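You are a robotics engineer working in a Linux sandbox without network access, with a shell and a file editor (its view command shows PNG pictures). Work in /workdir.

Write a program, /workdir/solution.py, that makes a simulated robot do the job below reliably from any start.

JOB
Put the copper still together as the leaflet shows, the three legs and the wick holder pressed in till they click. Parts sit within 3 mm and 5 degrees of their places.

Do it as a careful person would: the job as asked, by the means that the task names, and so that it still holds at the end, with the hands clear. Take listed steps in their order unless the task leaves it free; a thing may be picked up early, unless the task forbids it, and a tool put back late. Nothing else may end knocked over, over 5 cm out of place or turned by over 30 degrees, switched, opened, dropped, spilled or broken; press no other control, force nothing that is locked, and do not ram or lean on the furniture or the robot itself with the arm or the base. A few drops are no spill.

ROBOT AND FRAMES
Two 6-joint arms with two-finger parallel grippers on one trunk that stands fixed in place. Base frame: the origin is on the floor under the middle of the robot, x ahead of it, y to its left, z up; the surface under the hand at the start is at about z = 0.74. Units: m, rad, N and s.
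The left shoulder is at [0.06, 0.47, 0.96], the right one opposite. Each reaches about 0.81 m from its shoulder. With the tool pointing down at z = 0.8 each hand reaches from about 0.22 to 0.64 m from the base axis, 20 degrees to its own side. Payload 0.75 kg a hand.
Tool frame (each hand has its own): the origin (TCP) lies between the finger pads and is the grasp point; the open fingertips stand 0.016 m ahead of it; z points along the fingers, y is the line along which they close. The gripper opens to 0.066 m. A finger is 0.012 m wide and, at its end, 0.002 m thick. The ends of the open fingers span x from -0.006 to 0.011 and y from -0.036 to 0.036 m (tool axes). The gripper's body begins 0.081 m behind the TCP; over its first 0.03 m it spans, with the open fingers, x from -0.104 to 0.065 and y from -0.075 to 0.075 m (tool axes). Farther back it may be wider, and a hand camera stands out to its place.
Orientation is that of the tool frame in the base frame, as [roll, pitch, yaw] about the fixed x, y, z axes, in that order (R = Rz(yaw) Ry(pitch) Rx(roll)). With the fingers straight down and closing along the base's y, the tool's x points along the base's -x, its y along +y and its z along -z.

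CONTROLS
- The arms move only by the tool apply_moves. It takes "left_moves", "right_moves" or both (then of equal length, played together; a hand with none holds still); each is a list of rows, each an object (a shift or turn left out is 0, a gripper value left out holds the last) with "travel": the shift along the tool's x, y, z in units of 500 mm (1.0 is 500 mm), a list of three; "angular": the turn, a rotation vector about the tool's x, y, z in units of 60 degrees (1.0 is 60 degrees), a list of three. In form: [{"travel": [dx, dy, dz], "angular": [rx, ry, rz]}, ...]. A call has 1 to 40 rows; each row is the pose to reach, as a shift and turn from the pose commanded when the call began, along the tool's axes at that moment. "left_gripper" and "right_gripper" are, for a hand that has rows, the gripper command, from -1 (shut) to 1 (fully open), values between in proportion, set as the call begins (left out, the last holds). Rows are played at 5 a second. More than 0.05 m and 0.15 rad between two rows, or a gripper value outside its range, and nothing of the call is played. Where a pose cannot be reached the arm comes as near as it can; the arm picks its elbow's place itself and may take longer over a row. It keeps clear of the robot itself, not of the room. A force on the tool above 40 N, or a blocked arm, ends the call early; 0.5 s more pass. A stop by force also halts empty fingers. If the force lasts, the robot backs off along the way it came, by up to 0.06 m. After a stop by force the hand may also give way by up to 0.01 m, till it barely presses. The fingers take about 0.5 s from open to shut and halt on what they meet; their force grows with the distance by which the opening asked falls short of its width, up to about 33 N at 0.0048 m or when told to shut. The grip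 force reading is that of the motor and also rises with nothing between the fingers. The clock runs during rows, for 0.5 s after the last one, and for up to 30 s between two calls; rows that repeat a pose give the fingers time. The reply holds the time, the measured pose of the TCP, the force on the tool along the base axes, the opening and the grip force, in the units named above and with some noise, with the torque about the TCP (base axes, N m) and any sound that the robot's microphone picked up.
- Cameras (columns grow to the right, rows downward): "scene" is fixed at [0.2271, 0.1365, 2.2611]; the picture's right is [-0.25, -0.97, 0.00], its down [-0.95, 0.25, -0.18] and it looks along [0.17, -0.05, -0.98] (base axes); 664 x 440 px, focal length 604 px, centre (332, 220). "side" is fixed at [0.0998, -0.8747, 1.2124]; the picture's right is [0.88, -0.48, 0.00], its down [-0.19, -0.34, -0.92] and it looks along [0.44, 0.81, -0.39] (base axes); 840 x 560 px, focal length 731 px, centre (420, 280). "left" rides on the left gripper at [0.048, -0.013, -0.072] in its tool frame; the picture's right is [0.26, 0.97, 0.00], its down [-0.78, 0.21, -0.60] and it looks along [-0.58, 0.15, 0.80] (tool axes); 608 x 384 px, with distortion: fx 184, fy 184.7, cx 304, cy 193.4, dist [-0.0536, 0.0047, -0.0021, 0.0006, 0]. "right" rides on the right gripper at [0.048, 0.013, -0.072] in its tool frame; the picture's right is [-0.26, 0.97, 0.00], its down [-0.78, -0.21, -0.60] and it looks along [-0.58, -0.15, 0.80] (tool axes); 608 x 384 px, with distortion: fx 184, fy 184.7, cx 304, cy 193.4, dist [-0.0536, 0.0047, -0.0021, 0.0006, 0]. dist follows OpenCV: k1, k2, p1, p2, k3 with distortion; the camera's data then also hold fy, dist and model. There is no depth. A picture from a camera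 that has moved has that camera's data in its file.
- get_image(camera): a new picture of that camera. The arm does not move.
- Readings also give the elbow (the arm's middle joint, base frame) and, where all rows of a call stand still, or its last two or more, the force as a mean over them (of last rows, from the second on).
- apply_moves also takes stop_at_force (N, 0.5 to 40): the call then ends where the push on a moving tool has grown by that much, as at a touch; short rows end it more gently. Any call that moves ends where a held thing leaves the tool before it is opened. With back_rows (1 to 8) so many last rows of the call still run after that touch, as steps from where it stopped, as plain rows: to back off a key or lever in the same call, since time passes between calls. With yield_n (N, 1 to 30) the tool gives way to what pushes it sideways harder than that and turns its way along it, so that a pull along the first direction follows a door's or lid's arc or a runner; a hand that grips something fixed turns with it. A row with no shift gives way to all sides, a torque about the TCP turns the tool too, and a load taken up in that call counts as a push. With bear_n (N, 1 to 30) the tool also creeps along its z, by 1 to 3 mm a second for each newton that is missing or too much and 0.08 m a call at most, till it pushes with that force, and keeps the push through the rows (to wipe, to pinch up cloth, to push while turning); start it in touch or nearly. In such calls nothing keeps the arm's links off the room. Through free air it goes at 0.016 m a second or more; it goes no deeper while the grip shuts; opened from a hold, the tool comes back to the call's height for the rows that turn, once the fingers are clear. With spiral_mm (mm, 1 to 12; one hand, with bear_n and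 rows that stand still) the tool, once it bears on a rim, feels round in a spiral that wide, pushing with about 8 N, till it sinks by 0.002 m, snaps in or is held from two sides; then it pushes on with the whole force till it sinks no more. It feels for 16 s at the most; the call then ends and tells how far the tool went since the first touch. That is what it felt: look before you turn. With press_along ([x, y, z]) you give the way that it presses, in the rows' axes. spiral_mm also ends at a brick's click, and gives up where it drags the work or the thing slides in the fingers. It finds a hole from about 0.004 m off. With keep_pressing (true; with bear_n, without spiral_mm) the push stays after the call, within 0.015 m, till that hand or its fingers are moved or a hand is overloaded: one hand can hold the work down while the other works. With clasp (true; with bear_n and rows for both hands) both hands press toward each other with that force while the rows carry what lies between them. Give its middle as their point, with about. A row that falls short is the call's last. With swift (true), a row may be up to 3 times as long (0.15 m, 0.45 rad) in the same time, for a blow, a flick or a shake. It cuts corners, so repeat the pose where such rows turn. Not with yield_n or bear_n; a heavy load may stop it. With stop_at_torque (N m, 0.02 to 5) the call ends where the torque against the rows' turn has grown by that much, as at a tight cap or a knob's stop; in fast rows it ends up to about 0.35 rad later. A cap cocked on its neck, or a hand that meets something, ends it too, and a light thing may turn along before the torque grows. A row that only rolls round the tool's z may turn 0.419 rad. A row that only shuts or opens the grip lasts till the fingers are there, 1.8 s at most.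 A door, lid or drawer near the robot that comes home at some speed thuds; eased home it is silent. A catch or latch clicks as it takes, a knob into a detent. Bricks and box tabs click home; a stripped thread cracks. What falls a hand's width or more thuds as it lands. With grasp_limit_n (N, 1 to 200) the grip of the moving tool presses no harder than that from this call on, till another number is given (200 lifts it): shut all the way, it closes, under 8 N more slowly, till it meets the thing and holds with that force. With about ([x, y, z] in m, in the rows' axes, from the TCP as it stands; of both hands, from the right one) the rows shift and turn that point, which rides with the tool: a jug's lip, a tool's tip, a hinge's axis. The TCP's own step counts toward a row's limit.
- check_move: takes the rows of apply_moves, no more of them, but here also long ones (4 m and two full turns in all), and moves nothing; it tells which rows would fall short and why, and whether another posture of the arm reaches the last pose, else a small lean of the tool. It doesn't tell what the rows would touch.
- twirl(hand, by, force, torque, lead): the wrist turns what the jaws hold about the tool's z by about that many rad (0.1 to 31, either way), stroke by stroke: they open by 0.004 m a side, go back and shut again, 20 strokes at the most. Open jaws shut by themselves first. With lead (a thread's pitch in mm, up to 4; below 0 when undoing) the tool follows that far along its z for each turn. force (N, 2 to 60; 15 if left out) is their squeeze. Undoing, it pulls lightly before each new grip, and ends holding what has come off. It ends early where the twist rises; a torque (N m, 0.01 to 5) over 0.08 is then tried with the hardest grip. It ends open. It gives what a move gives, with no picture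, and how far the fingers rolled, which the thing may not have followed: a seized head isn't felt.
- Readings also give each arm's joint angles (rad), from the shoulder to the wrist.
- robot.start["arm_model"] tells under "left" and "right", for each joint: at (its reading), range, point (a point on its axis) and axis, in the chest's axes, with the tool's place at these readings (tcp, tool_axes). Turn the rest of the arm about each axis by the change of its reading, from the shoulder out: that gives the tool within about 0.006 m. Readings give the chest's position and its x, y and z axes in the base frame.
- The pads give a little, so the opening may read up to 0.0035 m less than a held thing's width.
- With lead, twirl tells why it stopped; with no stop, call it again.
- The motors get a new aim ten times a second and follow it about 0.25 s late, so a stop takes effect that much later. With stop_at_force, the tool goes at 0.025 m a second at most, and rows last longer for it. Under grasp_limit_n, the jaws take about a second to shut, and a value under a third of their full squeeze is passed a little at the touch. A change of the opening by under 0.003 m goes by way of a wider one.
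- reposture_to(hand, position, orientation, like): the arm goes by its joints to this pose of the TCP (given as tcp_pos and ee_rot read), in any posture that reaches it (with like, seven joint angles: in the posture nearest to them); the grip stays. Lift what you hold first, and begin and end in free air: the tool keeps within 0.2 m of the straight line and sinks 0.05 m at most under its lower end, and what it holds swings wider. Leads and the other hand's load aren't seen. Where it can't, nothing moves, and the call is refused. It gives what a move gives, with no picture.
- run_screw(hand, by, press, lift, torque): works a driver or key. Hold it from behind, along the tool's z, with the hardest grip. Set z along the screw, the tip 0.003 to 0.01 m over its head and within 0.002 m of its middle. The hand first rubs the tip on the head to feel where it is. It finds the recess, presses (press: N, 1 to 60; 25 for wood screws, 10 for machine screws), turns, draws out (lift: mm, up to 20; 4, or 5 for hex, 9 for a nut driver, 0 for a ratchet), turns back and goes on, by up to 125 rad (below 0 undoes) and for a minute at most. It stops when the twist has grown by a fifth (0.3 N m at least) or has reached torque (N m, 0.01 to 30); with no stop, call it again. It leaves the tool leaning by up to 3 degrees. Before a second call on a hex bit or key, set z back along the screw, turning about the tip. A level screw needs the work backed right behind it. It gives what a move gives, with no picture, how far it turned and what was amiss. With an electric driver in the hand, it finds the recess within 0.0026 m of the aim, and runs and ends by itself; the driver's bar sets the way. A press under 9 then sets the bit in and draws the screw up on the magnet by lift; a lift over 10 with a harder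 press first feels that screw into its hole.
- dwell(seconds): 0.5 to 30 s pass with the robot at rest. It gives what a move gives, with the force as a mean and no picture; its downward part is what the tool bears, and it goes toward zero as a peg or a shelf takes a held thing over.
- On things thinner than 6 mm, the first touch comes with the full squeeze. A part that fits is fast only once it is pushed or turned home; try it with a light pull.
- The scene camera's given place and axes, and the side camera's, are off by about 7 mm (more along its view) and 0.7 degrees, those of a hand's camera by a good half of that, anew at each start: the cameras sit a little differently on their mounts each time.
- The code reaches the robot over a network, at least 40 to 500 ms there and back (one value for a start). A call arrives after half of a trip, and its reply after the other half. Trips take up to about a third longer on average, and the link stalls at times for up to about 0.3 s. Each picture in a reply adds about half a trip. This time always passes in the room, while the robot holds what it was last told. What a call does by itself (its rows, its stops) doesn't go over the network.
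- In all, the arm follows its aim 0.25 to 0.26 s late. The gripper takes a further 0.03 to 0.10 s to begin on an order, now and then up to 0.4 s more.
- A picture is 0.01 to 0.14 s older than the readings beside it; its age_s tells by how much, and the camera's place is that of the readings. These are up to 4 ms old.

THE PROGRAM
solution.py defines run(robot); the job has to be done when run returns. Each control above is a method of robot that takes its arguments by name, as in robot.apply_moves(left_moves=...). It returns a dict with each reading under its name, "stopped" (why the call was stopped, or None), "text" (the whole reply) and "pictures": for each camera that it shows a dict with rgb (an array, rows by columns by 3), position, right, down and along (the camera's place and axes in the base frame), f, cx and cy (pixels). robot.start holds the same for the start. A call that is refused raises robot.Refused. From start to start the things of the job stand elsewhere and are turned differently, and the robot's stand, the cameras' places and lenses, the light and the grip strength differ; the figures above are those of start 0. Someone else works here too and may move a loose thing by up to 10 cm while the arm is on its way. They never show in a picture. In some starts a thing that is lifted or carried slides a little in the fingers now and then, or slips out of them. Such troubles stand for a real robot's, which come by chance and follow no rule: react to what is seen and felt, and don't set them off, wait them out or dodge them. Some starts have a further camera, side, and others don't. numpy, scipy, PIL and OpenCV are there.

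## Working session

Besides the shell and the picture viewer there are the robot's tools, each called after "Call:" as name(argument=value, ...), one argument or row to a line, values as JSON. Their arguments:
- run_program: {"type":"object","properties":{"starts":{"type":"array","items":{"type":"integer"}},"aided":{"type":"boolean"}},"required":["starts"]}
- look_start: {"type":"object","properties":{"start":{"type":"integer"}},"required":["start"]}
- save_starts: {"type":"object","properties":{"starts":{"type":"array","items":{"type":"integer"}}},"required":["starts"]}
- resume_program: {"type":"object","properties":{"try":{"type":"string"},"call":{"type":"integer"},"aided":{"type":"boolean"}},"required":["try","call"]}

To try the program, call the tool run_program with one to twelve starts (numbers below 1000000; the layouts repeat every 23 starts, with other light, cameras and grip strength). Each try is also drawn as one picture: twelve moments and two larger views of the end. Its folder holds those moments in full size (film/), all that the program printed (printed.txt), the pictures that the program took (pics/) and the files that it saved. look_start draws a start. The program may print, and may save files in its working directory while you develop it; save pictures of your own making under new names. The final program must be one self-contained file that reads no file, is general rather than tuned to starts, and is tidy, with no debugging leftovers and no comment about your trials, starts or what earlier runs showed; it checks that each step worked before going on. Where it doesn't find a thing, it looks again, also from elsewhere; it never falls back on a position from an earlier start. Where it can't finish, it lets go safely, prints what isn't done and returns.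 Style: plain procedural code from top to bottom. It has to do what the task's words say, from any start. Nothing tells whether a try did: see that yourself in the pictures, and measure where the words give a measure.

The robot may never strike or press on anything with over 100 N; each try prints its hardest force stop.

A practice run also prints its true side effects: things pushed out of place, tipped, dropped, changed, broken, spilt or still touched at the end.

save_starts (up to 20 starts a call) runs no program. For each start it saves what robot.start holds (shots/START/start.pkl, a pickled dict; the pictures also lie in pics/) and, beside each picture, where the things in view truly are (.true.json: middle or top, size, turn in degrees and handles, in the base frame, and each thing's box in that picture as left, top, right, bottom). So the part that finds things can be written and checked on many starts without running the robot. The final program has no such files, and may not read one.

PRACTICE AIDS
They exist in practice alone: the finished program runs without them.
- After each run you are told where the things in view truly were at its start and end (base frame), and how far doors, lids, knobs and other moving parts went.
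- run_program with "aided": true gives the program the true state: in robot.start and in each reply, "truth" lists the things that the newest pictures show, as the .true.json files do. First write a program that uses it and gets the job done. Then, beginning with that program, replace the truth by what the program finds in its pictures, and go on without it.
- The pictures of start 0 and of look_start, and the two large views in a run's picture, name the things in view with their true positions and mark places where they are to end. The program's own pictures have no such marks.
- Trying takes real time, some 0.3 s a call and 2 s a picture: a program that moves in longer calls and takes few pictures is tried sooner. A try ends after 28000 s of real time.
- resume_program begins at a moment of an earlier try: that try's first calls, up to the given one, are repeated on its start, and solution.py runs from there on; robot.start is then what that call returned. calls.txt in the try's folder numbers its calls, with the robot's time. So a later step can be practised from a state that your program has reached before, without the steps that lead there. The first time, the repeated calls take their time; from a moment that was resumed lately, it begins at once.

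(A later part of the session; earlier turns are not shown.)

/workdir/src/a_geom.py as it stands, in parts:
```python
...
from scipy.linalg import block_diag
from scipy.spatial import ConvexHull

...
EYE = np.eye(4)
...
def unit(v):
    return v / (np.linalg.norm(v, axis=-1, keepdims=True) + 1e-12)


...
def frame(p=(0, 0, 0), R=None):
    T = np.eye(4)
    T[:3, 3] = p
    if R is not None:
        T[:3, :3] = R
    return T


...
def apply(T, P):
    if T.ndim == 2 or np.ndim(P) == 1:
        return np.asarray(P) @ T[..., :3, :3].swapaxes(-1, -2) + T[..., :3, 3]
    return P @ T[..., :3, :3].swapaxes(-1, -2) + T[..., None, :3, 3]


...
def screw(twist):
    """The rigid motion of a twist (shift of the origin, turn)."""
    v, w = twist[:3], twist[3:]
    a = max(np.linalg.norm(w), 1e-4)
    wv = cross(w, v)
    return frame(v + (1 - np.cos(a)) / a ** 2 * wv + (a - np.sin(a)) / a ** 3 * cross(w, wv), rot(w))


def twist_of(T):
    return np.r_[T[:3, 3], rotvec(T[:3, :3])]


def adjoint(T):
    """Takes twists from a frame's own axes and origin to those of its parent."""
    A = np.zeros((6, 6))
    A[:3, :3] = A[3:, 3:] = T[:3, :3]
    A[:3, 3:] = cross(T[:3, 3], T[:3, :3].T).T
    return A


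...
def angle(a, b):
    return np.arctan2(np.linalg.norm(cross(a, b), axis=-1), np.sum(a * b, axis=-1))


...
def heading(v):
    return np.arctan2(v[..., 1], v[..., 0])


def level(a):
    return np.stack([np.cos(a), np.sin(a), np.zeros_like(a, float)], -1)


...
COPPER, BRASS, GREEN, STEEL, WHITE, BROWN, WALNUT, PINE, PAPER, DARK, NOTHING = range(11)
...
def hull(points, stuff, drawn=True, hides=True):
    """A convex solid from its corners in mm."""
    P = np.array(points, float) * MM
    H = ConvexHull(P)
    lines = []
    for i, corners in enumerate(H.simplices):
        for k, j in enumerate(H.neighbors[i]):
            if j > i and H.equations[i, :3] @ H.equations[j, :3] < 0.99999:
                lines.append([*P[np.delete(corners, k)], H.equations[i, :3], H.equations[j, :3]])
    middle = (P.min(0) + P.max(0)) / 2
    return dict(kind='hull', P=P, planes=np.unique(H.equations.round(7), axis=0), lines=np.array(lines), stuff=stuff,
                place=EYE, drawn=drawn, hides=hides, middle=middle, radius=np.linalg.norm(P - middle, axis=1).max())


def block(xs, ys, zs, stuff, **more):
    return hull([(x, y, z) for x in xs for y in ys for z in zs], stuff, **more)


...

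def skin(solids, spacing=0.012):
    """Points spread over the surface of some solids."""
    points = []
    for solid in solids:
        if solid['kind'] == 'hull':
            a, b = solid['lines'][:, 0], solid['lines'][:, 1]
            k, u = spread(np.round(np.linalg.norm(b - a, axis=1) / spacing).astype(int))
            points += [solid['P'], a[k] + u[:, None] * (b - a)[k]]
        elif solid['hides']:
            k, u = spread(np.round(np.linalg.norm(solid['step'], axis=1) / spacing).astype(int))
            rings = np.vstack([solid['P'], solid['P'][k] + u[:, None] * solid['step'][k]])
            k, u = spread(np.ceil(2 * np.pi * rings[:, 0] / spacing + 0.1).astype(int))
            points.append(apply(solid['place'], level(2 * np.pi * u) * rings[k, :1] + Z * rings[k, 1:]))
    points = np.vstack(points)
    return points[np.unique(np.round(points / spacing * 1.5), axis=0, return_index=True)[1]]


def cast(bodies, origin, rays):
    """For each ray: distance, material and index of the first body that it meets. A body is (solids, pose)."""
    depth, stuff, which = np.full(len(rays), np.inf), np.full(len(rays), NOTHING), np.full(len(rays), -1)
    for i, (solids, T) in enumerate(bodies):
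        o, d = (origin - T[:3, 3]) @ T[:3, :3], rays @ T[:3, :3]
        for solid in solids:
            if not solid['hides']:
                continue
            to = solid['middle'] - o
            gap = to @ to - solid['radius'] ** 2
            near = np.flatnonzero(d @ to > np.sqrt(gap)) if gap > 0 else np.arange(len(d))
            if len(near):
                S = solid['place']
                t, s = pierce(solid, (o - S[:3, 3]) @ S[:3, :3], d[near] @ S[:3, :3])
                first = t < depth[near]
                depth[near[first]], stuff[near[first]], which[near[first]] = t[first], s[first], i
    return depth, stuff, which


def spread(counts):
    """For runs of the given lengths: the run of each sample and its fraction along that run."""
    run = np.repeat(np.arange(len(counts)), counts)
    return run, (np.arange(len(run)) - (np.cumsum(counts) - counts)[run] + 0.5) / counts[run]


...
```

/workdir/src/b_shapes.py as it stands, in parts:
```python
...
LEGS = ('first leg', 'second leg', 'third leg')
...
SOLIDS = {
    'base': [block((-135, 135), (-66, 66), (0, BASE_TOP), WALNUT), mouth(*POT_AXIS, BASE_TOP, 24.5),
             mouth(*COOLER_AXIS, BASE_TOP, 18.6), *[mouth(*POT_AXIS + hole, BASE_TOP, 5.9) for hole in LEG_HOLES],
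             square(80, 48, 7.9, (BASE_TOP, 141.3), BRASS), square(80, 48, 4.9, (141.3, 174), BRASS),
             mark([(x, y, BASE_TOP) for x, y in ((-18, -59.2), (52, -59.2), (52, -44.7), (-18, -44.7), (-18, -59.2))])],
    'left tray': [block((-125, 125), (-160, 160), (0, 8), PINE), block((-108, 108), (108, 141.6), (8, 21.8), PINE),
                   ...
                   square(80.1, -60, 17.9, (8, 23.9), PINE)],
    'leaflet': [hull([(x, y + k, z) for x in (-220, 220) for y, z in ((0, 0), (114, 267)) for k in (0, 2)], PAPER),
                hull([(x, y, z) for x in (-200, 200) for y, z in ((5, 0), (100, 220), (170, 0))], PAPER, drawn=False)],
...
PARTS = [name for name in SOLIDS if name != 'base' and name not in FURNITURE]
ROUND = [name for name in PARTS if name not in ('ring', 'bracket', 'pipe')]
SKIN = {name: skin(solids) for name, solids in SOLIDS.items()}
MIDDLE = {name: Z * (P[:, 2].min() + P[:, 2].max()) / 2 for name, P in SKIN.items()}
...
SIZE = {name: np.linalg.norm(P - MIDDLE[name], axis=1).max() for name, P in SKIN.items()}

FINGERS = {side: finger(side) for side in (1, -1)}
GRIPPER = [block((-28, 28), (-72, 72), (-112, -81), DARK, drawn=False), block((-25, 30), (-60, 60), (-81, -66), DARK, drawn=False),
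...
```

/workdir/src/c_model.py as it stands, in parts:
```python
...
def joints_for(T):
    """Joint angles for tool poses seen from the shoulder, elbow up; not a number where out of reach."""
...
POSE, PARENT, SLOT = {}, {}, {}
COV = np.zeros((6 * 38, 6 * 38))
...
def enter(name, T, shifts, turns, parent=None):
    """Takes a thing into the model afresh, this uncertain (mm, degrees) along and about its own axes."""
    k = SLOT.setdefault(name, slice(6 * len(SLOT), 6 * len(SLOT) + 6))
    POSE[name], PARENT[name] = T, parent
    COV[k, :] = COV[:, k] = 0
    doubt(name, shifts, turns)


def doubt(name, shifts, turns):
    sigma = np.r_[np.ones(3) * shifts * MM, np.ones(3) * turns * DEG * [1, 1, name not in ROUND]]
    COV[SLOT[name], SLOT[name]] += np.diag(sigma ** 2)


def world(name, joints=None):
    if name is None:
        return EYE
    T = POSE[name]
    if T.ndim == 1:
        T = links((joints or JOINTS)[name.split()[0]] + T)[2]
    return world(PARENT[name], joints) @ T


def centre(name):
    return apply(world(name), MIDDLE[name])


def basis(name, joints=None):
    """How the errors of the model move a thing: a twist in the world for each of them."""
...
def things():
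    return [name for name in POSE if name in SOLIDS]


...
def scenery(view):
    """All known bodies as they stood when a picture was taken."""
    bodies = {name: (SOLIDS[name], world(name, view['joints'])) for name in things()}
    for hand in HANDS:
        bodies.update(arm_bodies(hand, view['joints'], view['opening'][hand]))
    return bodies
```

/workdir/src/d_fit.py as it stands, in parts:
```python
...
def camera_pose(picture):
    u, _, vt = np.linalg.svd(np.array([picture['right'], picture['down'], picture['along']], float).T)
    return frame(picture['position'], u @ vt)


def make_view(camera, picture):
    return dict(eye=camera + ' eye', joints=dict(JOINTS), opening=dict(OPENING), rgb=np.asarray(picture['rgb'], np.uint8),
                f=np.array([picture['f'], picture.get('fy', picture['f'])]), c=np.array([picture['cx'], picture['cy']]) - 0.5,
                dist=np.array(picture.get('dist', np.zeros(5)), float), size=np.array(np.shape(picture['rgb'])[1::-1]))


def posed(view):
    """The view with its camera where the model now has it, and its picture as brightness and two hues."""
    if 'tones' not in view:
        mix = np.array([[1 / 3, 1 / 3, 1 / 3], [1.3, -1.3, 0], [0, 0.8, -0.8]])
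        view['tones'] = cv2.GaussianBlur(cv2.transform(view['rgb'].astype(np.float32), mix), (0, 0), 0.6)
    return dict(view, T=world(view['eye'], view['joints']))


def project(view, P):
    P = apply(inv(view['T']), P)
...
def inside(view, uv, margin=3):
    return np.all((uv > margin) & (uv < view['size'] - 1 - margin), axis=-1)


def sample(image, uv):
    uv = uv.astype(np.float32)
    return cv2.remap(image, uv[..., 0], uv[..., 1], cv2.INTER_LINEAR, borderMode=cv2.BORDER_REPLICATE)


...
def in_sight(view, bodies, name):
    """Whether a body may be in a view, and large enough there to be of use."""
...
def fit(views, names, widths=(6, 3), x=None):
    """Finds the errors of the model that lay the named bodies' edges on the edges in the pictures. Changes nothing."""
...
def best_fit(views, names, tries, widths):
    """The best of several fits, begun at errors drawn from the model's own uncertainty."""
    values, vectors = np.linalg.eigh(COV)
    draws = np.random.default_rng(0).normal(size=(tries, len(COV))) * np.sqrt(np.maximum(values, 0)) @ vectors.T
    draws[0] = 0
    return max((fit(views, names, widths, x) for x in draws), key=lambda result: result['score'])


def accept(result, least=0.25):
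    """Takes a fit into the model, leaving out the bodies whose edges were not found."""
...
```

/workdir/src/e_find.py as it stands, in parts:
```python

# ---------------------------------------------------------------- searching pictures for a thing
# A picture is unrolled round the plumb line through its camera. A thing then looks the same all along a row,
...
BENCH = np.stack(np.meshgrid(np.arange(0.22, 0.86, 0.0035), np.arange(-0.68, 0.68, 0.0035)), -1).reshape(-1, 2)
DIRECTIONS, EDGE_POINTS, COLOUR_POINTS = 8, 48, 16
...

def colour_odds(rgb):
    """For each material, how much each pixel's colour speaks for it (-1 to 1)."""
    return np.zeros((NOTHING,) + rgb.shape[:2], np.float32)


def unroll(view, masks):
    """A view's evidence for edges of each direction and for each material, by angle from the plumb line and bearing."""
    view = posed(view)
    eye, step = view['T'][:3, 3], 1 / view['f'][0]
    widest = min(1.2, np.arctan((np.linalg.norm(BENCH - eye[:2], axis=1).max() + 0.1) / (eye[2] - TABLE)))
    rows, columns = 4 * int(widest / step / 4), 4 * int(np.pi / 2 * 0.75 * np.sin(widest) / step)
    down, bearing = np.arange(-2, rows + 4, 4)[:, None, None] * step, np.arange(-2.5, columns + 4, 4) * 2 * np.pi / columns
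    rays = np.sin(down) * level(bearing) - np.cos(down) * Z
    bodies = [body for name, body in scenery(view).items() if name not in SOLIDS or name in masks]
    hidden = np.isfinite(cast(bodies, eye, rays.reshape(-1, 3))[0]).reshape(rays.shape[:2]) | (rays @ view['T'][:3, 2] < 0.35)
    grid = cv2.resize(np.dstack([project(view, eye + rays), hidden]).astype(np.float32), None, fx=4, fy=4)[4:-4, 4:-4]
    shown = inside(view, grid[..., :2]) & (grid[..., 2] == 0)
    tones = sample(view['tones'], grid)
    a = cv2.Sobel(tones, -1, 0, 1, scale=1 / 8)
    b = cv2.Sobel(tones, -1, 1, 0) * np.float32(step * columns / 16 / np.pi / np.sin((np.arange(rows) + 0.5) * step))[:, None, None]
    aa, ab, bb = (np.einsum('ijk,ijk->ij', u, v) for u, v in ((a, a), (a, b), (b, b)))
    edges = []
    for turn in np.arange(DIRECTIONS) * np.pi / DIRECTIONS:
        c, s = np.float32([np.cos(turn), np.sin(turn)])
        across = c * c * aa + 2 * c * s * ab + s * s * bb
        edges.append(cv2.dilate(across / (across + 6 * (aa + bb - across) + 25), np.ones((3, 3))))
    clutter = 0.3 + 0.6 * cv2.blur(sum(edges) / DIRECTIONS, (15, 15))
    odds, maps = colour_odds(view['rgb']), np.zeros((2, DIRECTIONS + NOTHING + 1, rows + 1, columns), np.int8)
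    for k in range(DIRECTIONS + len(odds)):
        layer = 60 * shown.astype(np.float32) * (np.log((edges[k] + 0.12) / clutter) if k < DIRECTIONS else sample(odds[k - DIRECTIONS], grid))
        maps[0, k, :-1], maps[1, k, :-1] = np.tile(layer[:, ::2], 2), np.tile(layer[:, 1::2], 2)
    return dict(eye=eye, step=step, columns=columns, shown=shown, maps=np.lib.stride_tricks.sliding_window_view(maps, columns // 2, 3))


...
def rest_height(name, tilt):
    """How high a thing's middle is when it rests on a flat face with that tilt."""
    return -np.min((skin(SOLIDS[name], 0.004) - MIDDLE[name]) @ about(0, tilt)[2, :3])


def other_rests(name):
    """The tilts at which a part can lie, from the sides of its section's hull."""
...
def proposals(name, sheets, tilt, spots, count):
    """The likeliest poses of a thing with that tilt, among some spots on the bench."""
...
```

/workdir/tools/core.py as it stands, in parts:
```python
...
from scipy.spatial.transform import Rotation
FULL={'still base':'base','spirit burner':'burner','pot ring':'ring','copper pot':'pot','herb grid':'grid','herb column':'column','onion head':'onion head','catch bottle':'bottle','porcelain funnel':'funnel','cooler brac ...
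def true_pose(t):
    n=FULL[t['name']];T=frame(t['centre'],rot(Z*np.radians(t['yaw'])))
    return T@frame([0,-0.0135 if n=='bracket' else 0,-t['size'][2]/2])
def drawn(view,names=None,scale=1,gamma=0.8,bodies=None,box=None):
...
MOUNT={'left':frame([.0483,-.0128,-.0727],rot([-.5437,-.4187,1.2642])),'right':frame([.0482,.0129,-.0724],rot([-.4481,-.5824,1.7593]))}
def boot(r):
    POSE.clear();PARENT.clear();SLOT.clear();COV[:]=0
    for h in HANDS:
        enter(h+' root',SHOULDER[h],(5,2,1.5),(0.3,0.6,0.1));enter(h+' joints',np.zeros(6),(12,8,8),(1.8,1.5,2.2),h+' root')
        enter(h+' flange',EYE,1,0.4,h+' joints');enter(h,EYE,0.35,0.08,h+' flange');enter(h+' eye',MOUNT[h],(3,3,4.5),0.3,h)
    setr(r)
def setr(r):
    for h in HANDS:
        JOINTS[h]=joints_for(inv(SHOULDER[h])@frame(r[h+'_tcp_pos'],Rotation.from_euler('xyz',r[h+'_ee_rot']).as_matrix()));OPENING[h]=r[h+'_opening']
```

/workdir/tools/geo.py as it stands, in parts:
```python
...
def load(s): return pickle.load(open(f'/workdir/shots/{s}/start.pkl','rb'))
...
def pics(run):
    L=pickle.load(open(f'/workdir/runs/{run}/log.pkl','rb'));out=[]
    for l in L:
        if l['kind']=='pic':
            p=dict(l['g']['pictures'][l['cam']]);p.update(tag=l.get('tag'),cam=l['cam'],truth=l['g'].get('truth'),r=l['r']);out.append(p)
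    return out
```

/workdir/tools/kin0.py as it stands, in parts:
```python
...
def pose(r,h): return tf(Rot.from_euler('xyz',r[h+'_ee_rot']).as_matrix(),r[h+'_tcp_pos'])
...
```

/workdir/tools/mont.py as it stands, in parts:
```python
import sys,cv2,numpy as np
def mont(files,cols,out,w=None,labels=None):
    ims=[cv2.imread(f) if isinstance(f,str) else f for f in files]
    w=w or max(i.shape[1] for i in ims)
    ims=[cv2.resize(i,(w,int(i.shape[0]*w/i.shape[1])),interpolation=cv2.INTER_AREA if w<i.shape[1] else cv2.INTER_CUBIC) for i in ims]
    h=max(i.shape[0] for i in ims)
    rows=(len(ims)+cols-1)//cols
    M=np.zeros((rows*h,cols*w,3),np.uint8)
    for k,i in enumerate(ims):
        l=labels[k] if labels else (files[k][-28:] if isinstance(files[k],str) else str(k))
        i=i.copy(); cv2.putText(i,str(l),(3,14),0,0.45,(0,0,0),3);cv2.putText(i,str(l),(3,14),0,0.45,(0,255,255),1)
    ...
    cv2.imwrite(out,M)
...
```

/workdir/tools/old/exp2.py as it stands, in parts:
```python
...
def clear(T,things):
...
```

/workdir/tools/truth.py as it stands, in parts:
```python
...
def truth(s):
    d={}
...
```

```bash
cd /workdir; export OPENBLAS_NUM_THREADS=1
python3 - <<'E'
s=open('src/b_shapes.py').read()
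a=s.index("    'leaflet':");b=s.index("    'burner'")
s=s[:a]+"""    'leaflet': [hull([(x, y + k, z) for x in (-214, 214) for y, z in ((0, 3), (156, 257)) for k in (0, 3)], PAPER),
                block((-212, 212), (4, 193), (0, 3), PAPER),
                hull([(x, y, z) for x in (-130, 130) for y, z in ((8, 0), (135, 210), (170, 0))], PAPER, drawn=False)],
"""+s[b:]
open('src/b_shapes.py','w').write(s)
E
cat >> tools/core.py <<'E'
def logview(p):
    setr(p['r'])
    if p['cam'] in HANDS: JOINTS[p['cam']]=joints_for(inv(SHOULDER[p['cam']])@camera_pose(p)@inv(MOUNT[p['cam']]))
    return make_view(p['cam'],p)
def sd(name,rel=None,point=None):
    B=basis(name)-basis(rel);c=centre(name) if point is None and name in SOLIDS else (world(name)[:3,3] if point is None else point)
    B=adjoint(frame(-c))@B;return np.sqrt(np.diag(B@COV@B.T))*([1000]*3+[57.3]*3)
def short(d): return ' '.join(f"{k[:7]}:{v:.2f}" for k,v in d.items())
E
cat > tools/t2.py <<'E'
from core import *
run=sys.argv[1];P=pics(run);boot(P[0]['r']);enter('scene eye',camera_pose(P[0]),(5,5,8),0.6);v=logview(P[0]);sh=unroll(v,())
for n in ('left tray','right tray','base','leaflet'):
    c=proposals(n,[sh],0,BENCH,3);print(n,[round(a,1) for a,_ in c],end='; ');enter(n,c[0][1],(8,8,0.2),(0.05,0.05,2))
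f=accept(fit([v],things(),(6,4,3)));print(short(f['match']));ims=[drawn(v)];V=[v]
for h in HANDS:
    v=logview([p for p in P if p['cam']==h][0]);t0=time.time()
    f=accept(best_fit([v],[h+' finger',h+' thumb'],8,(14,8,5,3)));print(h,short(f['match']),f['score'],time.time()-t0,sd(h+' eye',h),twist_of(inv(MOUNT[h])@POSE[h+' eye'])*1000)
last={}
for p in P:
    if p['tag']!='tour':continue
    h=p['cam'];v=logview(p);enter(h,EYE,0.35,0.08,h+' flange');t0=time.time();T0=world(h);s0=sd(h,'base')
    f=best_fit([v],things(),12 if s0[3:].max()>0.6 else 1,(24,14,8,5,3) if s0[3:].max()>0.3 else (6,3));accept(f)
    d=twist_of(inv(T0)@world(h))*([1000]*3+[57.3]*3)
    if len(V)%26 in(1,2,3,4,10,20): print(h[0],f"{time.time()-t0:.2f} sc {f['score']:.0f}",'sd',s0,'d',d,short(f['match']))
    if len(V)%26 in (1,2,20): ims.append(drawn(v))
    V.append(dict(v,T=world(v['eye'],v['joints'])))
for h in HANDS: print(POSE[h+' joints']*1000,twist_of(inv(SHOULDER[h])@POSE[h+' root'])*1000,twist_of(POSE[h+' flange'])*1000)
t=[t for t in P[0]['truth'] if t['name']=='still base'][0];print(t['centre'],t['yaw'],world('base')[:3,3]*1000,np.degrees(heading(world('base')[:3,0])))
mont(ims[:6],3,'v/a.png',608)
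pickle.dump((POSE,PARENT,SLOT,COV,V),open(f'/tmp/{run}.pkl','wb'))
E
python3 tools/t2.py 009_start6 | cut -c1-240
```

```text
left tray [12.5, 5.8, 5.8]; right tray [12.5, 8.0, 7.2]; base [13.0, 6.6, 5.8]; leaflet [16.2, 8.3, 7.6]; base:0.74 leaflet:0.70 left tr:0.62 right t:0.65
left left fi:0.64 left th:0.79 31.698153010182683 0.45267558097839355 [0.14 0.3  0.29 0.16 0.15 0.13] [ 0.66  3.94  5.1  -0.94  3.54 -5.31]
right right f:0.67 right t:0.84 31.566858334515338 0.4630284309387207 [0.21 0.37 0.38 0.18 0.18 0.16] [ 0.83  2.37 -7.01  3.02 -1.34  4.5 ]
l 1.68 sc 44 sd [9.57 7.89 6.62 1.71 2.   2.35] d [ 3.79 -9.09 -4.09  0.97  0.33 -1.95] base:0.63 leaflet:0.77 left tr:0.71 right t:0.40
l 0.14 sc 33 sd [1.09 2.26 1.69 0.29 0.29 0.4 ] d [ 2.79  3.42  1.86 -0.24  0.14  0.24] base:0.68 leaflet:0.62 left tr:0.54 right t:0.40
l 0.06 sc 42 sd [1.73 1.09 1.06 0.25 0.29 0.25] d [ 0.51  1.48  0.54 -0.2  -0.01 -0.01] base:0.67 leaflet:0.73 left tr:0.64 right t:0.47
l 0.05 sc 26 sd [0.92 0.97 0.77 0.24 0.23 0.24] d [-0.08  0.15 -0.02 -0.1  -0.02  0.06] base:0.62 leaflet:0.51 right t:0.44
l 0.07 sc 44 sd [0.61 0.68 0.65 0.19 0.18 0.18] d [-0.01 -0.16  0.04  0.02  0.07  0.04] base:0.66 leaflet:0.81 left tr:0.56 right t:0.36
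l 0.09 sc 44 sd [0.64 0.5  0.58 0.19 0.17 0.16] d [-0.21  0.09 -0.19 -0.02 -0.05  0.04] base:0.62 leaflet:0.73 left tr:0.64 right t:0.40
r 1.76 sc 26 sd [8.39 6.96 5.73 1.89 1.82 2.31] d [ 2.89 -2.72 -1.43  1.4   0.82 -6.01] base:0.70 leaflet:0.38 left tr:0.42 right t:0.59
r 0.16 sc 49 sd [2.16 1.25 1.8  0.33 0.31 0.3 ] d [ 0.68  1.97  0.67 -0.18 -0.08  0.03] base:0.63 leaflet:0.58 left tr:0.47 right t:0.63
r 0.16 sc 33 sd [1.53 1.98 1.03 0.42 0.49 0.49] d [ 1.43  0.4  -0.74  0.41  0.09  0.22] base:0.53 leaflet:0.41 left tr:0.48 right t:0.56
r 0.06 sc 32 sd [0.92 0.81 0.75 0.19 0.22 0.22] d [-0.18  0.05 -0.09  0.   -0.05  0.01] base:0.73 leaflet:0.39 left tr:0.46 right t:0.59
r 0.09 sc 36 sd [0.65 0.57 0.62 0.18 0.2  0.21] d [-0.12  0.1   0.08  0.01  0.03 -0.01] base:0.72 leaflet:0.39 left tr:0.37 right t:0.66
r 0.08 sc 16 sd [0.65 0.54 0.7  0.2  0.2  0.17] d [ 0.    0.17 -0.04 -0.03  0.   -0.04] base:0.61 leaflet:0.46 right t:0.58
[  9.78  -0.39  -8.04 -20.79   5.25  -7.52] [-7.79  1.6   0.65 -1.05  5.85  0.19] [-0.76 -0.05  0.41 -3.35  3.52 -0.1 ]
[  9.22  -1.76   6.54 -25.15   3.91 -75.44] [-2.   -0.93  2.29 -4.11  0.05  0.19] [-0.87 -0.09  0.29  2.77  4.67 -2.37]
[0.541, 0.078, 0.827] -93.0 [536.02  77.61 740.06] -92.9820885548228
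```

```bash
cd /workdir; export OPENBLAS_NUM_THREADS=1; cp v/a.png v/b.png
(python3 tools/t2.py 009_start8 | cut -c1-200 | sed -n '1,5p;10,11p;18p') ; python3 tools/t2.py 009_start34 | cut -c1-200 | sed -n '1,5p;10,11p;18p'
```

```text
left tray [11.4, 6.3, 6.1]; right tray [11.4, 7.1, 6.3]; base [16.1, 6.1, 5.0]; leaflet [12.2, 10.8, 9.7]; base:0.72 leaflet:0.81 left tr:0.60 right t:0.63
left left fi:0.64 left th:0.84 28.7839624740434 0.40985679626464844 [0.24 0.38 0.42 0.18 0.18 0.16] [-3.32  3.77 -9.5  -1.99 -3.56 -0.18]
right right f:0.56 right t:0.76 26.514495143584558 0.36515212059020996 [0.13 0.29 0.3  0.16 0.15 0.14] [ 2.72  1.75  5.68  4.62 -3.14  6.44]
l 0.79 sc 7 sd [8.73 7.44 5.7  1.98 1.64 2.41] d [-7.37  7.1   0.85 -1.63 -0.31 -1.48] leaflet:0.72 left tr:0.39
l 0.16 sc 31 sd [3.14 2.12 1.98 0.44 0.49 0.36] d [ 2.51 -4.53  0.08 -0.5  -0.35  0.42] base:0.64 leaflet:0.56 left tr:0.48 right t:0.40
r 1.61 sc 25 sd [8.53 7.52 6.4  1.94 1.89 2.22] d [-6.46 -2.89 -1.18 -0.01 -1.82  2.28] base:0.59 leaflet:0.30 left tr:0.31 right t:0.58
r 0.13 sc 19 sd [2.63 2.73 2.54 0.53 0.54 0.39] d [-0.06  0.34  0.49 -0.34  0.64 -0.11] base:0.53 leaflet:0.30 left tr:0.63 right t:0.54
[0.473, 0.013, 0.827] 22.0 [472.41  17.94 740.6 ] 22.43459880425434
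left tray [9.9, 8.7, 8.6]; right tray [12.8, 6.9, 6.9]; base [14.0, 5.0, 4.8]; leaflet [16.5, 11.1, 10.3]; base:0.67 leaflet:0.69 left tr:0.58 right t:0.69
left left fi:0.55 left th:0.78 29.228331724129962 0.6854920387268066 [0.14 0.3  0.31 0.16 0.16 0.15] [ 0.99 -0.93  3.68  2.22  1.05 -6.15]
right right f:0.57 right t:0.84 29.064214415410287 0.6806900501251221 [0.2  0.37 0.37 0.17 0.18 0.17] [ 0.06  0.39 -5.61 -0.64  0.47  9.02]
l 2.57 sc 20 sd [9.2  9.   6.93 1.86 1.83 2.38] d [ 2.96  6.   -1.44 -1.07  0.49  1.99] base:0.11 leaflet:0.61 left tr:0.64 right t:0.55
l 0.15 sc -1 sd [2.03 1.82 1.37 0.56 0.54 0.41] d [ 2.05 -0.32  0.19  0.43  0.17 -0.19] base:0.07 leaflet:0.42 left tr:0.46 right t:0.44
r 1.97 sc 7 sd [9.   7.89 5.79 1.69 1.79 2.51] d [ 3.38  4.19 -1.46 -1.95  3.42  1.72] base:0.15 leaflet:0.50 right t:0.62
r 0.17 sc 16 sd [2.28 1.75 1.18 0.33 0.29 0.43] d [0.45 0.11 0.64 0.02 0.16 0.26] base:0.11 leaflet:0.50 left tr:0.79 right t:0.66
[0.519, 0.03, 0.827] -89.0 [513.    38.43 739.87] -88.6230413786547
```

View /workdir/v/b.png

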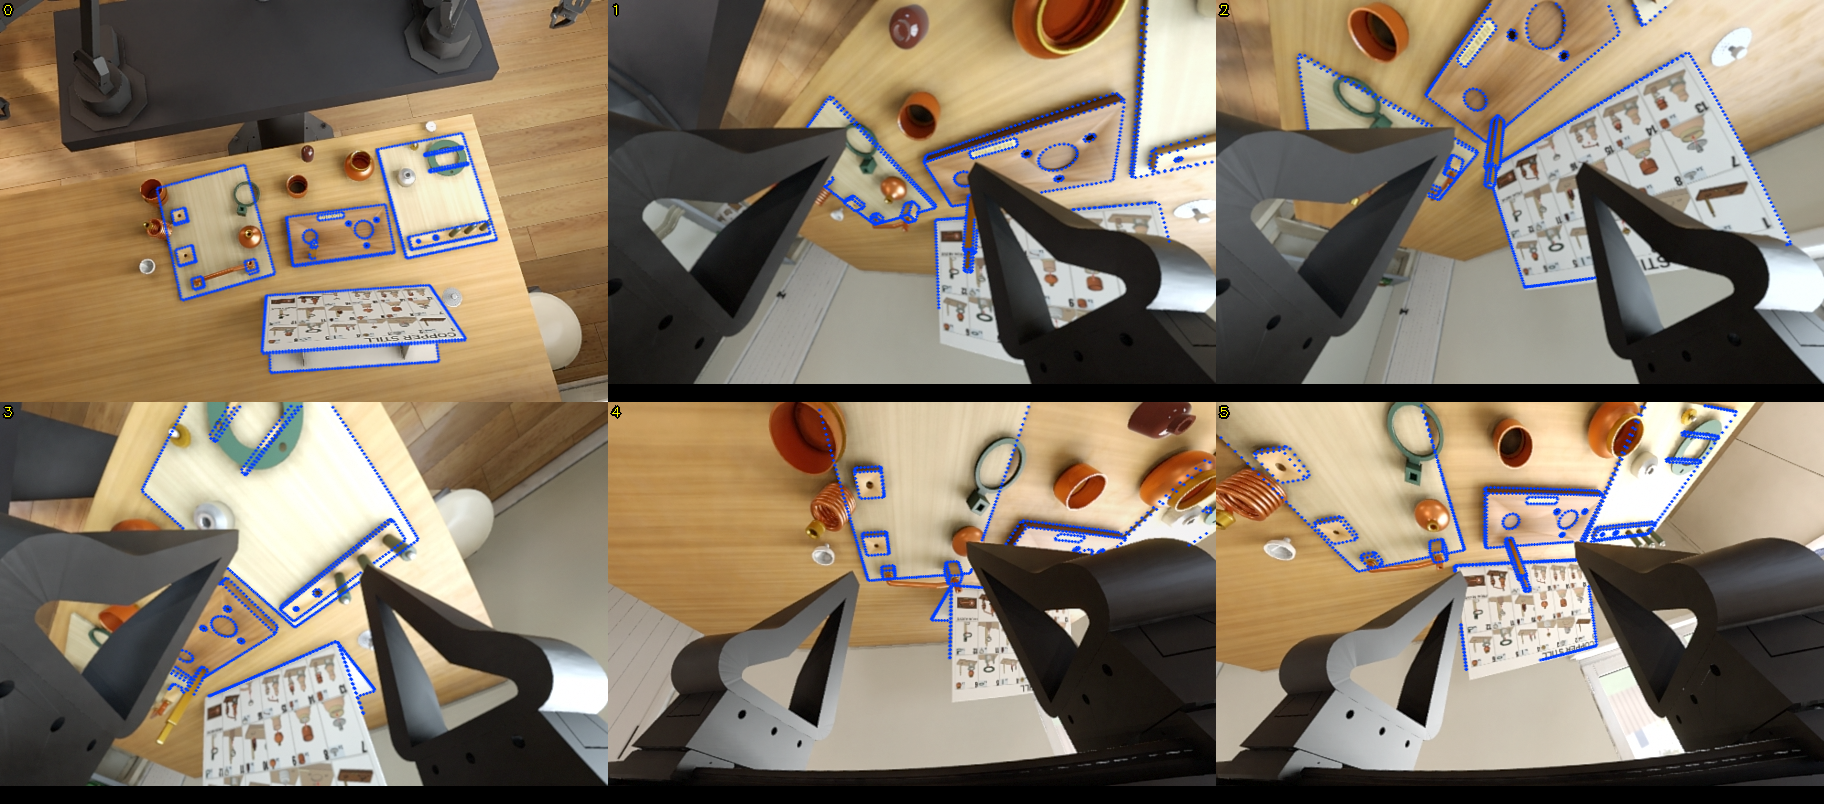

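```bash
cd /workdir; export OPENBLAS_NUM_THREADS=1
cat > tools/t3.py <<'E'
from core import *
from truth import truth
out=[]
def labels(v,tag,good):
    v=posed(v);B=scenery(v);names=list(B);eye=v['T'][:3,3]
    st=1 if v['eye']=='scene eye' else 2
    u=np.stack(np.meshgrid(np.arange(0,v['size'][0],st),np.arange(0,v['size'][1],st)),-1).astype(float)
    xy=cv2.undistortPoints(u.reshape(-1,1,2),np.array([[v['f'][0],0,v['c'][0]],[0,v['f'][1],v['c'][1]],[0,0,1]]),v['dist'])[:,0]
    rays=unit(np.c_[xy,np.ones(len(xy))])@v['T'][:3,:3].T
    d,s,w=cast(B.values(),eye,rays);hit=eye+rays*((TABLE-eye[2])/np.minimum(rays[:,2],-1e-6))[:,None]
    bench=(hit[:,0]>0.28)&(hit[:,0]<0.8)&(np.abs(hit[:,1])<0.5)
    arm=np.isin(w,[i for i,n in enumerate(names) if n not in SOLIDS])
    s=np.where(np.isin(w,[names.index(n) for n in good]),s,np.where((w<0)&bench,10,11)).reshape(u.shape[:2]).astype(np.uint8)
    ok=cv2.erode(s,np.ones((2,2)))==cv2.dilate(s,np.ones((2,2)));rgb=v['rgb'][::st,::st]
    back=rgb[(bench&~arm).reshape(s.shape)]
    if len(back)>500: out.append((tag,back[np.random.permutation(len(back))[:3000]],{k:rgb[ok&(s==k)][np.random.permutation((ok&(s==k)).sum())[:300]] for k in range(11)}))
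def parts(T,off):
    for t in T:
        if t['name'] in FULL and t['name']!='still base' and abs(t.get('tilt') or 0)<3: enter(FULL[t['name']],frame(off)@true_pose(t),(2,2,0.5),0.5)
if sys.argv[1]=='scene':
  for s in range(40):
    r=load(s);boot(r);p=r['pictures']['scene'];enter('scene eye',camera_pose(p),(5,5,8),0.6);v=make_view('scene',p);sh=unroll(v,());T=truth(s)
    enter('base',true_pose(T['still base']),(0.5,0.5,0.1),(0.05,0.05,0.5));accept(best_fit([v],['base'],6,(10,6,3)));sh=unroll(v,())
    for n,k in (('left tray',BENCH[:,1]>0.1),('right tray',BENCH[:,1]<0),('leaflet',BENCH[:,0]>0.58)):
        c=proposals(n,[sh],0,BENCH[k],2);enter(n,c[0][1],(4,4,0.2),(0.05,0.05,2))
    parts(T.values(),0*X);f=accept(fit([v],things(),(5,3,3)));labels(v,('scene',s),[n for n,m in f['match'].items() if m>0.3])
    pickle.dump((POSE,PARENT,SLOT,COV),open(f'/tmp/shot{s}.pkl','wb'))
else:
  for run in ('009_start6','009_start8','009_start34'):
    a,b,c,d,V=pickle.load(open(f'/tmp/{run}.pkl','rb'));POSE.clear();POSE.update(a);PARENT.update(b);SLOT.clear();SLOT.update(c);COV[:]=d;JOINTS.update(V[0]['joints'])
    T=pics(run)[0]['truth'];off=world('base')[:3,3]-true_pose([t for t in T if t['name']=='still base'][0])[:3,3];parts(T,off*[1,1,0])
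    for v in V[1:]:
        h=v['eye'].split()[0];enter(h,EYE,0.35,0.08,h+' flange');f=accept(fit([v],things(),(6,3)));labels(v,(h,run),[n for n,m in f['match'].items() if m>0.35]);v.pop('tones',0)
pickle.dump(out,open(f'/tmp/col_{sys.argv[1]}.pkl','wb'))
E
(python3 tools/t3.py scene &  python3 tools/t3.py hand; wait)
cat > tools/t4.py <<'E'
import pickle,numpy as np,cv2
np.set_printoptions(precision=2,suppress=True,linewidth=170)
N='COPPER BRASS GREEN STEEL WHITE BROWN WALNUT PINE PAPER DARK TABLE'.split()
rows=[]
for k in ('scene','hand'):
    D=pickle.load(open(f'/tmp/col_{k}.pkl','rb'));D=D[::max(1,len(D)//40)][:40];im=np.zeros((12*30,40*22,3),np.uint8)
    for i,(tag,back,d) in enumerate(D):
        for m,px in list(d.items())+[(11,back)]:
            if len(px): px=px[np.random.randint(len(px),size=28)];im[m*30:m*30+28,i*22:i*22+21]=px[np.argsort(px.sum(1))][:,None]
    rows.append(im)
cv2.imwrite('v/a.png',np.vstack(rows)[...,::-1])
E
python3 tools/t4.py
```

```text
(no output)
```

View /workdir/v/a.png

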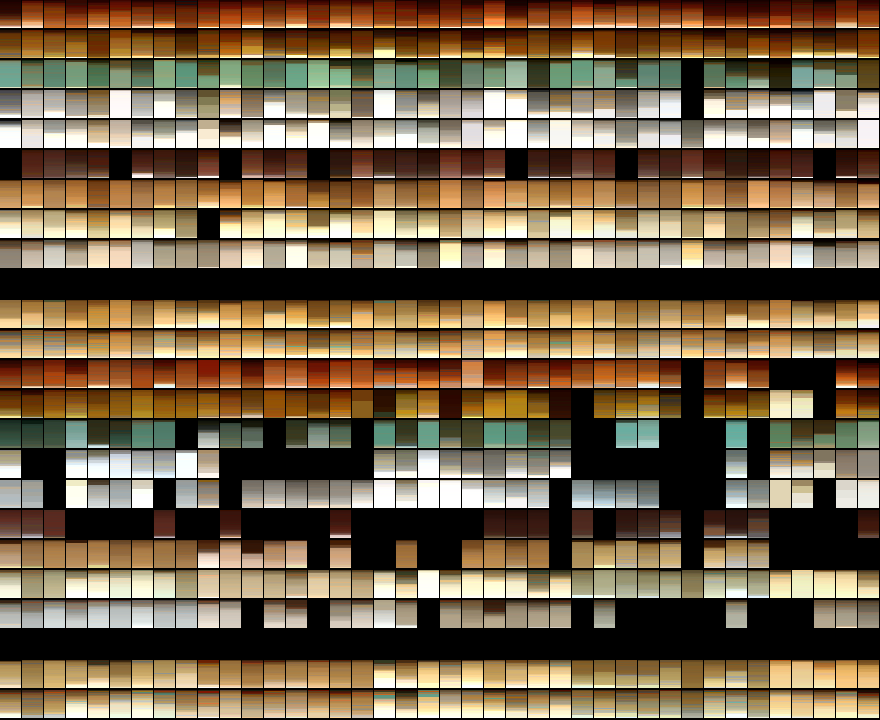

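```bash
cd /workdir; export OPENBLAS_NUM_THREADS=1
cat > tools/t4.py <<'E'
import pickle,numpy as np,cv2
np.set_printoptions(precision=2,suppress=True,linewidth=170)
N='COPPER BRASS GREEN STEEL WHITE BROWN WALNUT PINE PAPER'.split()
D=pickle.load(open('/tmp/col_scene.pkl','rb'))*3+pickle.load(open('/tmp/col_hand.pkl','rb'))
for m,n in enumerate(N):
    px=np.vstack([d[m][np.random.randint(len(d[m]),size=60)] for _,_,d in D if len(d[m])>8]).astype(float);c=np.log(px+12)
    f=np.c_[c[:,0]-c[:,1],c[:,1]-c[:,2],c[:,1]];g=np.c_[np.arcsinh(f[:,0]*2.4)/0.12,np.arcsinh(f[:,1]*2.1)/0.15,f[:,2]/0.3].astype(np.float32)
    _,l,_=cv2.kmeans(g,8,None,(3,50,0.01),3,cv2.KMEANS_PP_CENTERS);l=l[:,0];o=np.argsort(-np.bincount(l))[:6]
    print(n,' '.join('%02x%02x%02x'%tuple((np.exp(np.median(c[l==k],0))-12).round().astype(int))+f'({np.mean(l==k):.2f})' for k in o))
E
python3 tools/t4.py
```

```text
COPPER 954616(0.23) 853209(0.21) ae642e(0.15) 601803(0.12) 430a01(0.12) d49662(0.07)
BRASS 814908(0.22) 612901(0.20) 9e711b(0.15) 814e17(0.14) b28a41(0.13) 331001(0.07)
GREEN 6c8c6d(0.29) 61977e(0.22) 8c9e80(0.17) 474427(0.11) 394128(0.09) 463313(0.07)
STEEL fdfefa(0.28) afa89b(0.19) aeb4b5(0.11) ae9d81(0.10) 7a6e5d(0.10) 716e67(0.09)
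WHITE fefef9(0.39) e5dbcb(0.15) aea391(0.14) 908e83(0.12) 98a2a1(0.09) 696053(0.08)
BROWN 3f1e15(0.25) 512214(0.17) 38130b(0.15) 543126(0.14) 6e5247(0.09) 603f26(0.08)
WALNUT b0834f(0.27) a8743c(0.25) 865325(0.15) bc9866(0.14) d1ad8c(0.09) 411f08(0.05)
PINE f7f2c8(0.23) dac59a(0.19) b69f70(0.19) fefff0(0.13) 90764b(0.11) 968f6c(0.06)
PAPER c5bba9(0.33) a79981(0.32) c8cdc9(0.14) 897154(0.08) 664d31(0.05) 534c3c(0.03)
```

```bash
cd /workdir; export OPENBLAS_NUM_THREADS=1
python3 - <<'E'
s=open('src/a_geom.py').read()
s=s.replace("from scipy.spatial import ConvexHull","from scipy.ndimage import gaussian_filter\nfrom scipy.spatial import ConvexHull")
s=s.replace("return dict(kind='hull', P=P, planes=np.unique(H.equations.round(7), axis=0), lines=np.array(lines), stuff=stuff,\n                place=EYE,","return dict(kind='hull', P=P, planes=np.unique(H.equations.round(7), axis=0), lines=np.array(lines), stuff=stuff,\n                corners=P[H.simplices], place=EYE,")
a=s.index("def skin(");b=s.index("def cast(")
s=s[:a]+'''def skin(solids, spacing):
    """Points spread over the surface of some solids."""
    points = []
    for solid in solids:
        if solid['kind'] == 'hull':
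            points.append(solid['P'])
            for a, b, c in solid['corners']:
                u = np.linspace(0, 1, 2 + int(max(np.linalg.norm(b - a), np.linalg.norm(c - a)) / spacing))[:, None]
                v = np.linspace(0, 1, 2 + int(np.linalg.norm(c - b) / spacing))[:, None, None]
                points.append((a + u * (b - a + v * (c - b))).reshape(-1, 3))
        elif solid['hides']:
            k, u = spread(np.round(np.linalg.norm(solid['step'], axis=1) / spacing).astype(int))
            rings = np.vstack([solid['P'], solid['P'][k] + u[:, None] * solid['step'][k]])
            k, u = spread(np.ceil(2 * np.pi * rings[:, 0] / spacing + 0.1).astype(int))
            points.append(apply(solid['place'], level(2 * np.pi * u) * rings[k, :1] + Z * rings[k, 1:]))
    points = np.vstack(points)
    return points[np.unique(np.round(points / spacing * 1.1) @ [1, 1e3, 1e6], return_index=True)[1]]


'''+s[b:]
open('src/a_geom.py','w').write(s)
s=open('src/b_shapes.py').read()
s=s.replace("SKIN = {name: skin(solids) for name, solids in SOLIDS.items()}","SKIN = {name: skin(solids, 0.003 if name in PARTS else 0.004) for name, solids in SOLIDS.items()}")
s=s.replace("FINGERS = {","""SWATCHES = {COPPER: '954616 853209 ae642e 601803 430a01 b85020', BRASS: '814908 612901 9e711b 814e17 b28a41 a58018',
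            GREEN: '6c8c6d 61977e 8c9e80 474427 394128 2c4234', STEEL: 'fdfefa afa89b aeb4b5 ae9d81 7a6e5d 716e67',
            WHITE: 'fefef9 e5dbcb aea391 908e83 98a2a1 d0d4d4', BROWN: '3f1e15 512214 38130b 543126 6e5247 281412',
            WALNUT: 'b0834f a8743c 865325 bc9866 d1ad8c 704828', PINE: 'f7f2c8 dac59a b69f70 fefff0 90764b 968f6c',
            PAPER: 'c5bba9 a79981 c8cdc9 897154 f0e4d4 807c70'}

FINGERS = {""")
open('src/b_shapes.py','w').write(s)
s=open('src/c_model.py').read()
s=s.replace("    COV[SLOT[name], SLOT[name]] += np.diag(sigma ** 2)","    spreads = adjoint(frame(MIDDLE.get(name, 0))) * sigma\n    COV[SLOT[name], SLOT[name]] += spreads @ spreads.T")
s=s.replace('''def world(name''','''def forget(name):
    POSE.pop(name, None)
    PARENT.pop(name, None)


def world(name''')
open('src/c_model.py','w').write(s)
s=open('src/d_fit.py').read()
s=s.replace('''def make_view(''','''def colour_bins(rgb):
    """The cell of each colour in a grid of two hues and brightness."""
    r, g, b = np.moveaxis(np.log(np.float32(rgb) + 12), -1, 0)
    cells = np.arcsinh(2.4 * (r - g)) / 0.12 + 8.5, np.arcsinh(2.1 * (g - b)) / 0.15 + 5.5, g / 0.3 - 7.8
    return np.ravel_multi_index([c.astype(np.int16) for c in cells], COLOUR_GRID, mode='clip').astype(np.int16)


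def colour_shares(bins, blur):
    counts = np.bincount(bins.ravel(), minlength=np.prod(COLOUR_GRID)).reshape(COLOUR_GRID)
    return gaussian_filter(counts / bins.size, blur).ravel()


COLOUR_GRID = (28, 22, 12)
SHADES = np.array([colour_shares(colour_bins([list(bytes.fromhex(c)) for c in SWATCHES[stuff].split()]), 1.3) for stuff in SWATCHES])


def make_view(''')
s=s.replace('''    """The view with its camera where the model now has it, and its picture as brightness and two hues."""''','''    """The view with its camera where the model now has it, its tones, and how each colour speaks for each material."""''')
s=s.replace('''(0, 0), 0.6)
    return dict(view''','''(0, 0), 0.6)
        view['bins'] = colour_bins(view['rgb'])
        view['odds'] = np.zeros((NOTHING + 1, SHADES.shape[1]), np.float32)
        view['odds'][:len(SHADES)] = np.clip(np.log((SHADES + 3e-5) / (colour_shares(view['bins'], 0.8) + 1e-4)) / 3, -0.7, 1)
    return dict(view''')
s=s.replace('''def sample(image, uv):
    uv = uv.astype(np.float32)
    return cv2.remap(image, uv[..., 0], uv[..., 1], cv2.INTER_LINEAR, borderMode=cv2.BORDER_REPLICATE)''','''def sample(image, uv):
    uv, how = uv.astype(np.float32), cv2.INTER_LINEAR if image.ndim == 3 else cv2.INTER_NEAREST
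    return cv2.remap(image, uv[..., 0], uv[..., 1], how, borderMode=cv2.BORDER_REPLICATE)''')
open('src/d_fit.py','w').write(s)
s=open('src/e_find.py').read()
a=s.index("def colour_odds");b=s.index("def unroll")
s=s[:a]+s[b:]
s=s.replace("""    odds, maps = colour_odds(view['rgb']), np.zeros((2, DIRECTIONS + NOTHING + 1, rows + 1, columns), np.int8)
    for k in range(DIRECTIONS + len(odds)):
        layer = 60 * shown.astype(np.float32) * (np.log((edges[k] + 0.12) / clutter) if k < DIRECTIONS else sample(odds[k - DIRECTIONS], grid))""","""    bins, maps = sample(view['bins'], grid), np.zeros((2, DIRECTIONS + NOTHING + 1, rows + 1, columns), np.int8)
    for k in range(DIRECTIONS + len(SHADES)):
        layer = 60 * (np.log((edges[k] + 0.12) / clutter) if k < DIRECTIONS else view['odds'][k - DIRECTIONS][bins]) * shown""")
s=s.replace("np.min((skin(SOLIDS[name], 0.004) - MIDDLE[name])","np.min((SKIN[name] - MIDDLE[name])")
s+='''

def colour_evidence(views, name):
    """How far the colours in the views speak for a thing at its pose in the model."""
    total = 0.0
    for view in map(posed, views):
        bodies, eye = scenery(view), view['T'][:3, 3]
        if in_sight(view, bodies, name):
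            P = apply(bodies[name][1], SKIN[name][::max(1, len(SKIN[name]) // 80)] * 0.9 + MIDDLE[name] * 0.1)
            uv, rays = project(view, P), unit(P - eye)
            _, stuff, which = cast(bodies.values(), eye, rays)
            seen = (which == list(bodies).index(name)) & inside(view, uv) & (rays @ view['T'][:3, 2] > 0.3)
            count = 3 * seen.mean() * SIZE[name] / np.linalg.norm(P[0] - eye) * view['f'][0]
            total += np.sum(view['odds'][stuff, sample(view['bins'], uv[None])[0]][seen]) / max(1, seen.sum()) * count / (4 + count / 30)
    return total


def try_pose(name, T, views):
    """Fits a thing to the views from a guess. Gives the evidence for it, the share of its edges found and its pose."""
    enter(name, T, *((4, 6) if name in PARTS else ((5, 5, 0.2), (0.05, 0.05, 2))))
    result = fit(views, [name], (7, 4, 3))
    POSE[name] = T = T @ screw(result['x'][SLOT[name]])
    evidence = result['score'] + colour_evidence(views, name)
    forget(name)
    return evidence, result['match'].get(name, 0), T


def vacant(name, spots):
    """The spots where a thing could be without cutting into a known one."""
    for other in things():
        if other in ROUND and other not in LEGS:
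            spots = spots[np.linalg.norm(spots - centre(other)[:2], axis=1) > 0.6 * (SIZE[other] + min(SIZE[name], 0.03))]
    return spots


def search(name, views, sheets, spots, guesses=(), thorough=False):
    """Looks for a thing among some spots, upright and in every way it can lean or lie. Gives the best of try_pose."""
    forget(name)
    spots, guesses = vacant(name, spots), list(guesses)
    if len(spots):
        found = proposals(name, sheets, 0, spots, 4)
        if name in PARTS:
            near = [np.linalg.norm(spots - apply(T, MIDDLE[name])[:2], axis=1) < 0.02 for _, T in found]
            for tilt in [0.28] * (name in ROUND) + other_rests(name):
                found += proposals(name, sheets, tilt, spots if thorough else spots[np.any(near, 0)], 2)
        found.sort(key=lambda proposal: -proposal[0])
        guesses += [T for score, T in found[:5] if score > 0.55 * found[0][0]]
    return max((try_pose(name, T, views) for T in guesses), key=lambda trial: trial[0], default=(0, 0, None))
'''
open('src/e_find.py','w').write(s)
E
cat > tools/t5.py <<'E'
from core import *
run=sys.argv[1]
a,b,c,d,V=pickle.load(open(f'/tmp/{run}.pkl','rb'));P=pics(run);boot(P[0]['r']);POSE.update(a);PARENT.update(b);SLOT.update(c);COV[:]=d
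for v in V: v.pop('tones',0)
T={FULL[t['name']]:t for p in P[::-1] for t in p['truth'] if t['name'] in FULL}
V=[V[0]]+V[int(sys.argv[2])::7];t0=time.time();S=[unroll(v,('leaflet',)) for v in V];print(len(V),time.time()-t0,sum(s['maps'].shape[2]*s['columns']*38 for s in S)/1e6)
for n in ('pot','cooling pot','coil','onion head','column','ring','bracket','pipe','first leg','burner','bottle','grid','funnel','thermometer','wick holder'):
    t0=time.time();e,m,W=search(n,V,S,BENCH);enter(n,W,2,3);f=accept(fit(V,[n],(3,)))
    print(f"{n:12} e {e:5.1f} m {m:.2f} n {f['count'].get(n)} t {time.time()-t0:.1f}",(centre(n)-T[n]['centre'])*1000,round(np.degrees(angle(world(n)[:3,2],Z))),T[n]['tilt'],sd(n,'base'))
mont([drawn(v) for v in V[:6]],3,'v/a.png',608)
E
python3 tools/t5.py 009_start6 3
```

```text
9 0.9329037666320801 80.473968
pot          e  60.0 m 0.58 n 504 t 3.0 [-5.72 -0.82  0.43] 0 0 [0.32 0.42 0.53 0.51 0.51 0.2 ]
cooling pot  e  32.8 m 0.63 n 267 t 1.9 [-8.06 -3.63 -4.34] 1 0 [0.82 0.59 1.47 0.65 0.5  0.17]
coil         e  57.2 m 0.56 n 597 t 2.6 [-6.16 -3.42 -1.38] 17 16 [0.45 0.33 0.94 0.4  0.32 0.17]
onion head   e 101.4 m 0.69 n 533 t 3.2 [-5.87 -1.91  0.09] 0 0 [0.29 0.27 0.42 0.54 0.5  0.15]
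column       e  72.0 m 0.63 n 545 t 1.7 [-6.51 -0.86  0.11] 0 0 [0.26 0.35 0.42 0.47 0.48 0.15]
ring         e  66.9 m 0.77 n 493 t 3.6 [-5.8   0.73  0.75] 179 0 [0.38 0.34 0.68 0.62 0.75 3.  ]
bracket      e  38.8 m 0.68 n 226 t 4.3 [-18.45   3.31  -0.6 ] 1 0 [0.45 0.61 1.04 1.56 1.09 0.86]
pipe         e 112.5 m 0.61 n 709 t 6.2 [-5.21 -1.77 -1.11] 0 0 [0.37 0.29 0.52 0.34 1.01 0.29]
first leg    e  51.3 m 0.56 n 309 t 1.7 [ -4.33 -41.19   0.08] 0 0 [0.55 0.35 0.67 0.51 0.7  0.11]
burner       e  32.1 m 0.52 n 443 t 1.4 [-5.59  0.63  0.08] 1 0 [0.36 0.33 0.66 0.97 0.96 0.11]
bottle       e  27.0 m 0.60 n 143 t 0.7 [-6.81 -0.72  0.2 ] 0 0 [0.5  0.67 1.02 1.01 0.83 0.11]
grid         e  33.4 m 0.58 n 290 t 1.3 [-3.1   1.05 -1.32] 1 0 [0.6  0.47 0.7  1.45 1.47 0.1 ]
funnel       e  39.7 m 0.65 n 274 t 1.1 [-4.74 -3.56  0.72] 2 0 [0.61 0.62 0.78 1.6  1.57 0.11]
thermometer  e   6.3 m 0.67 n 22 t 1.2 [-14.03   9.68  -2.89] 49 0 [1.28 1.22 1.86 2.59 2.25 2.2 ]
wick holder  e   9.2 m 0.32 n 89 t 2.0 [ 248.6  -339.59   11.28] 3 0 [0.63 0.76 0.89 2.73 2.78 0.16]
```

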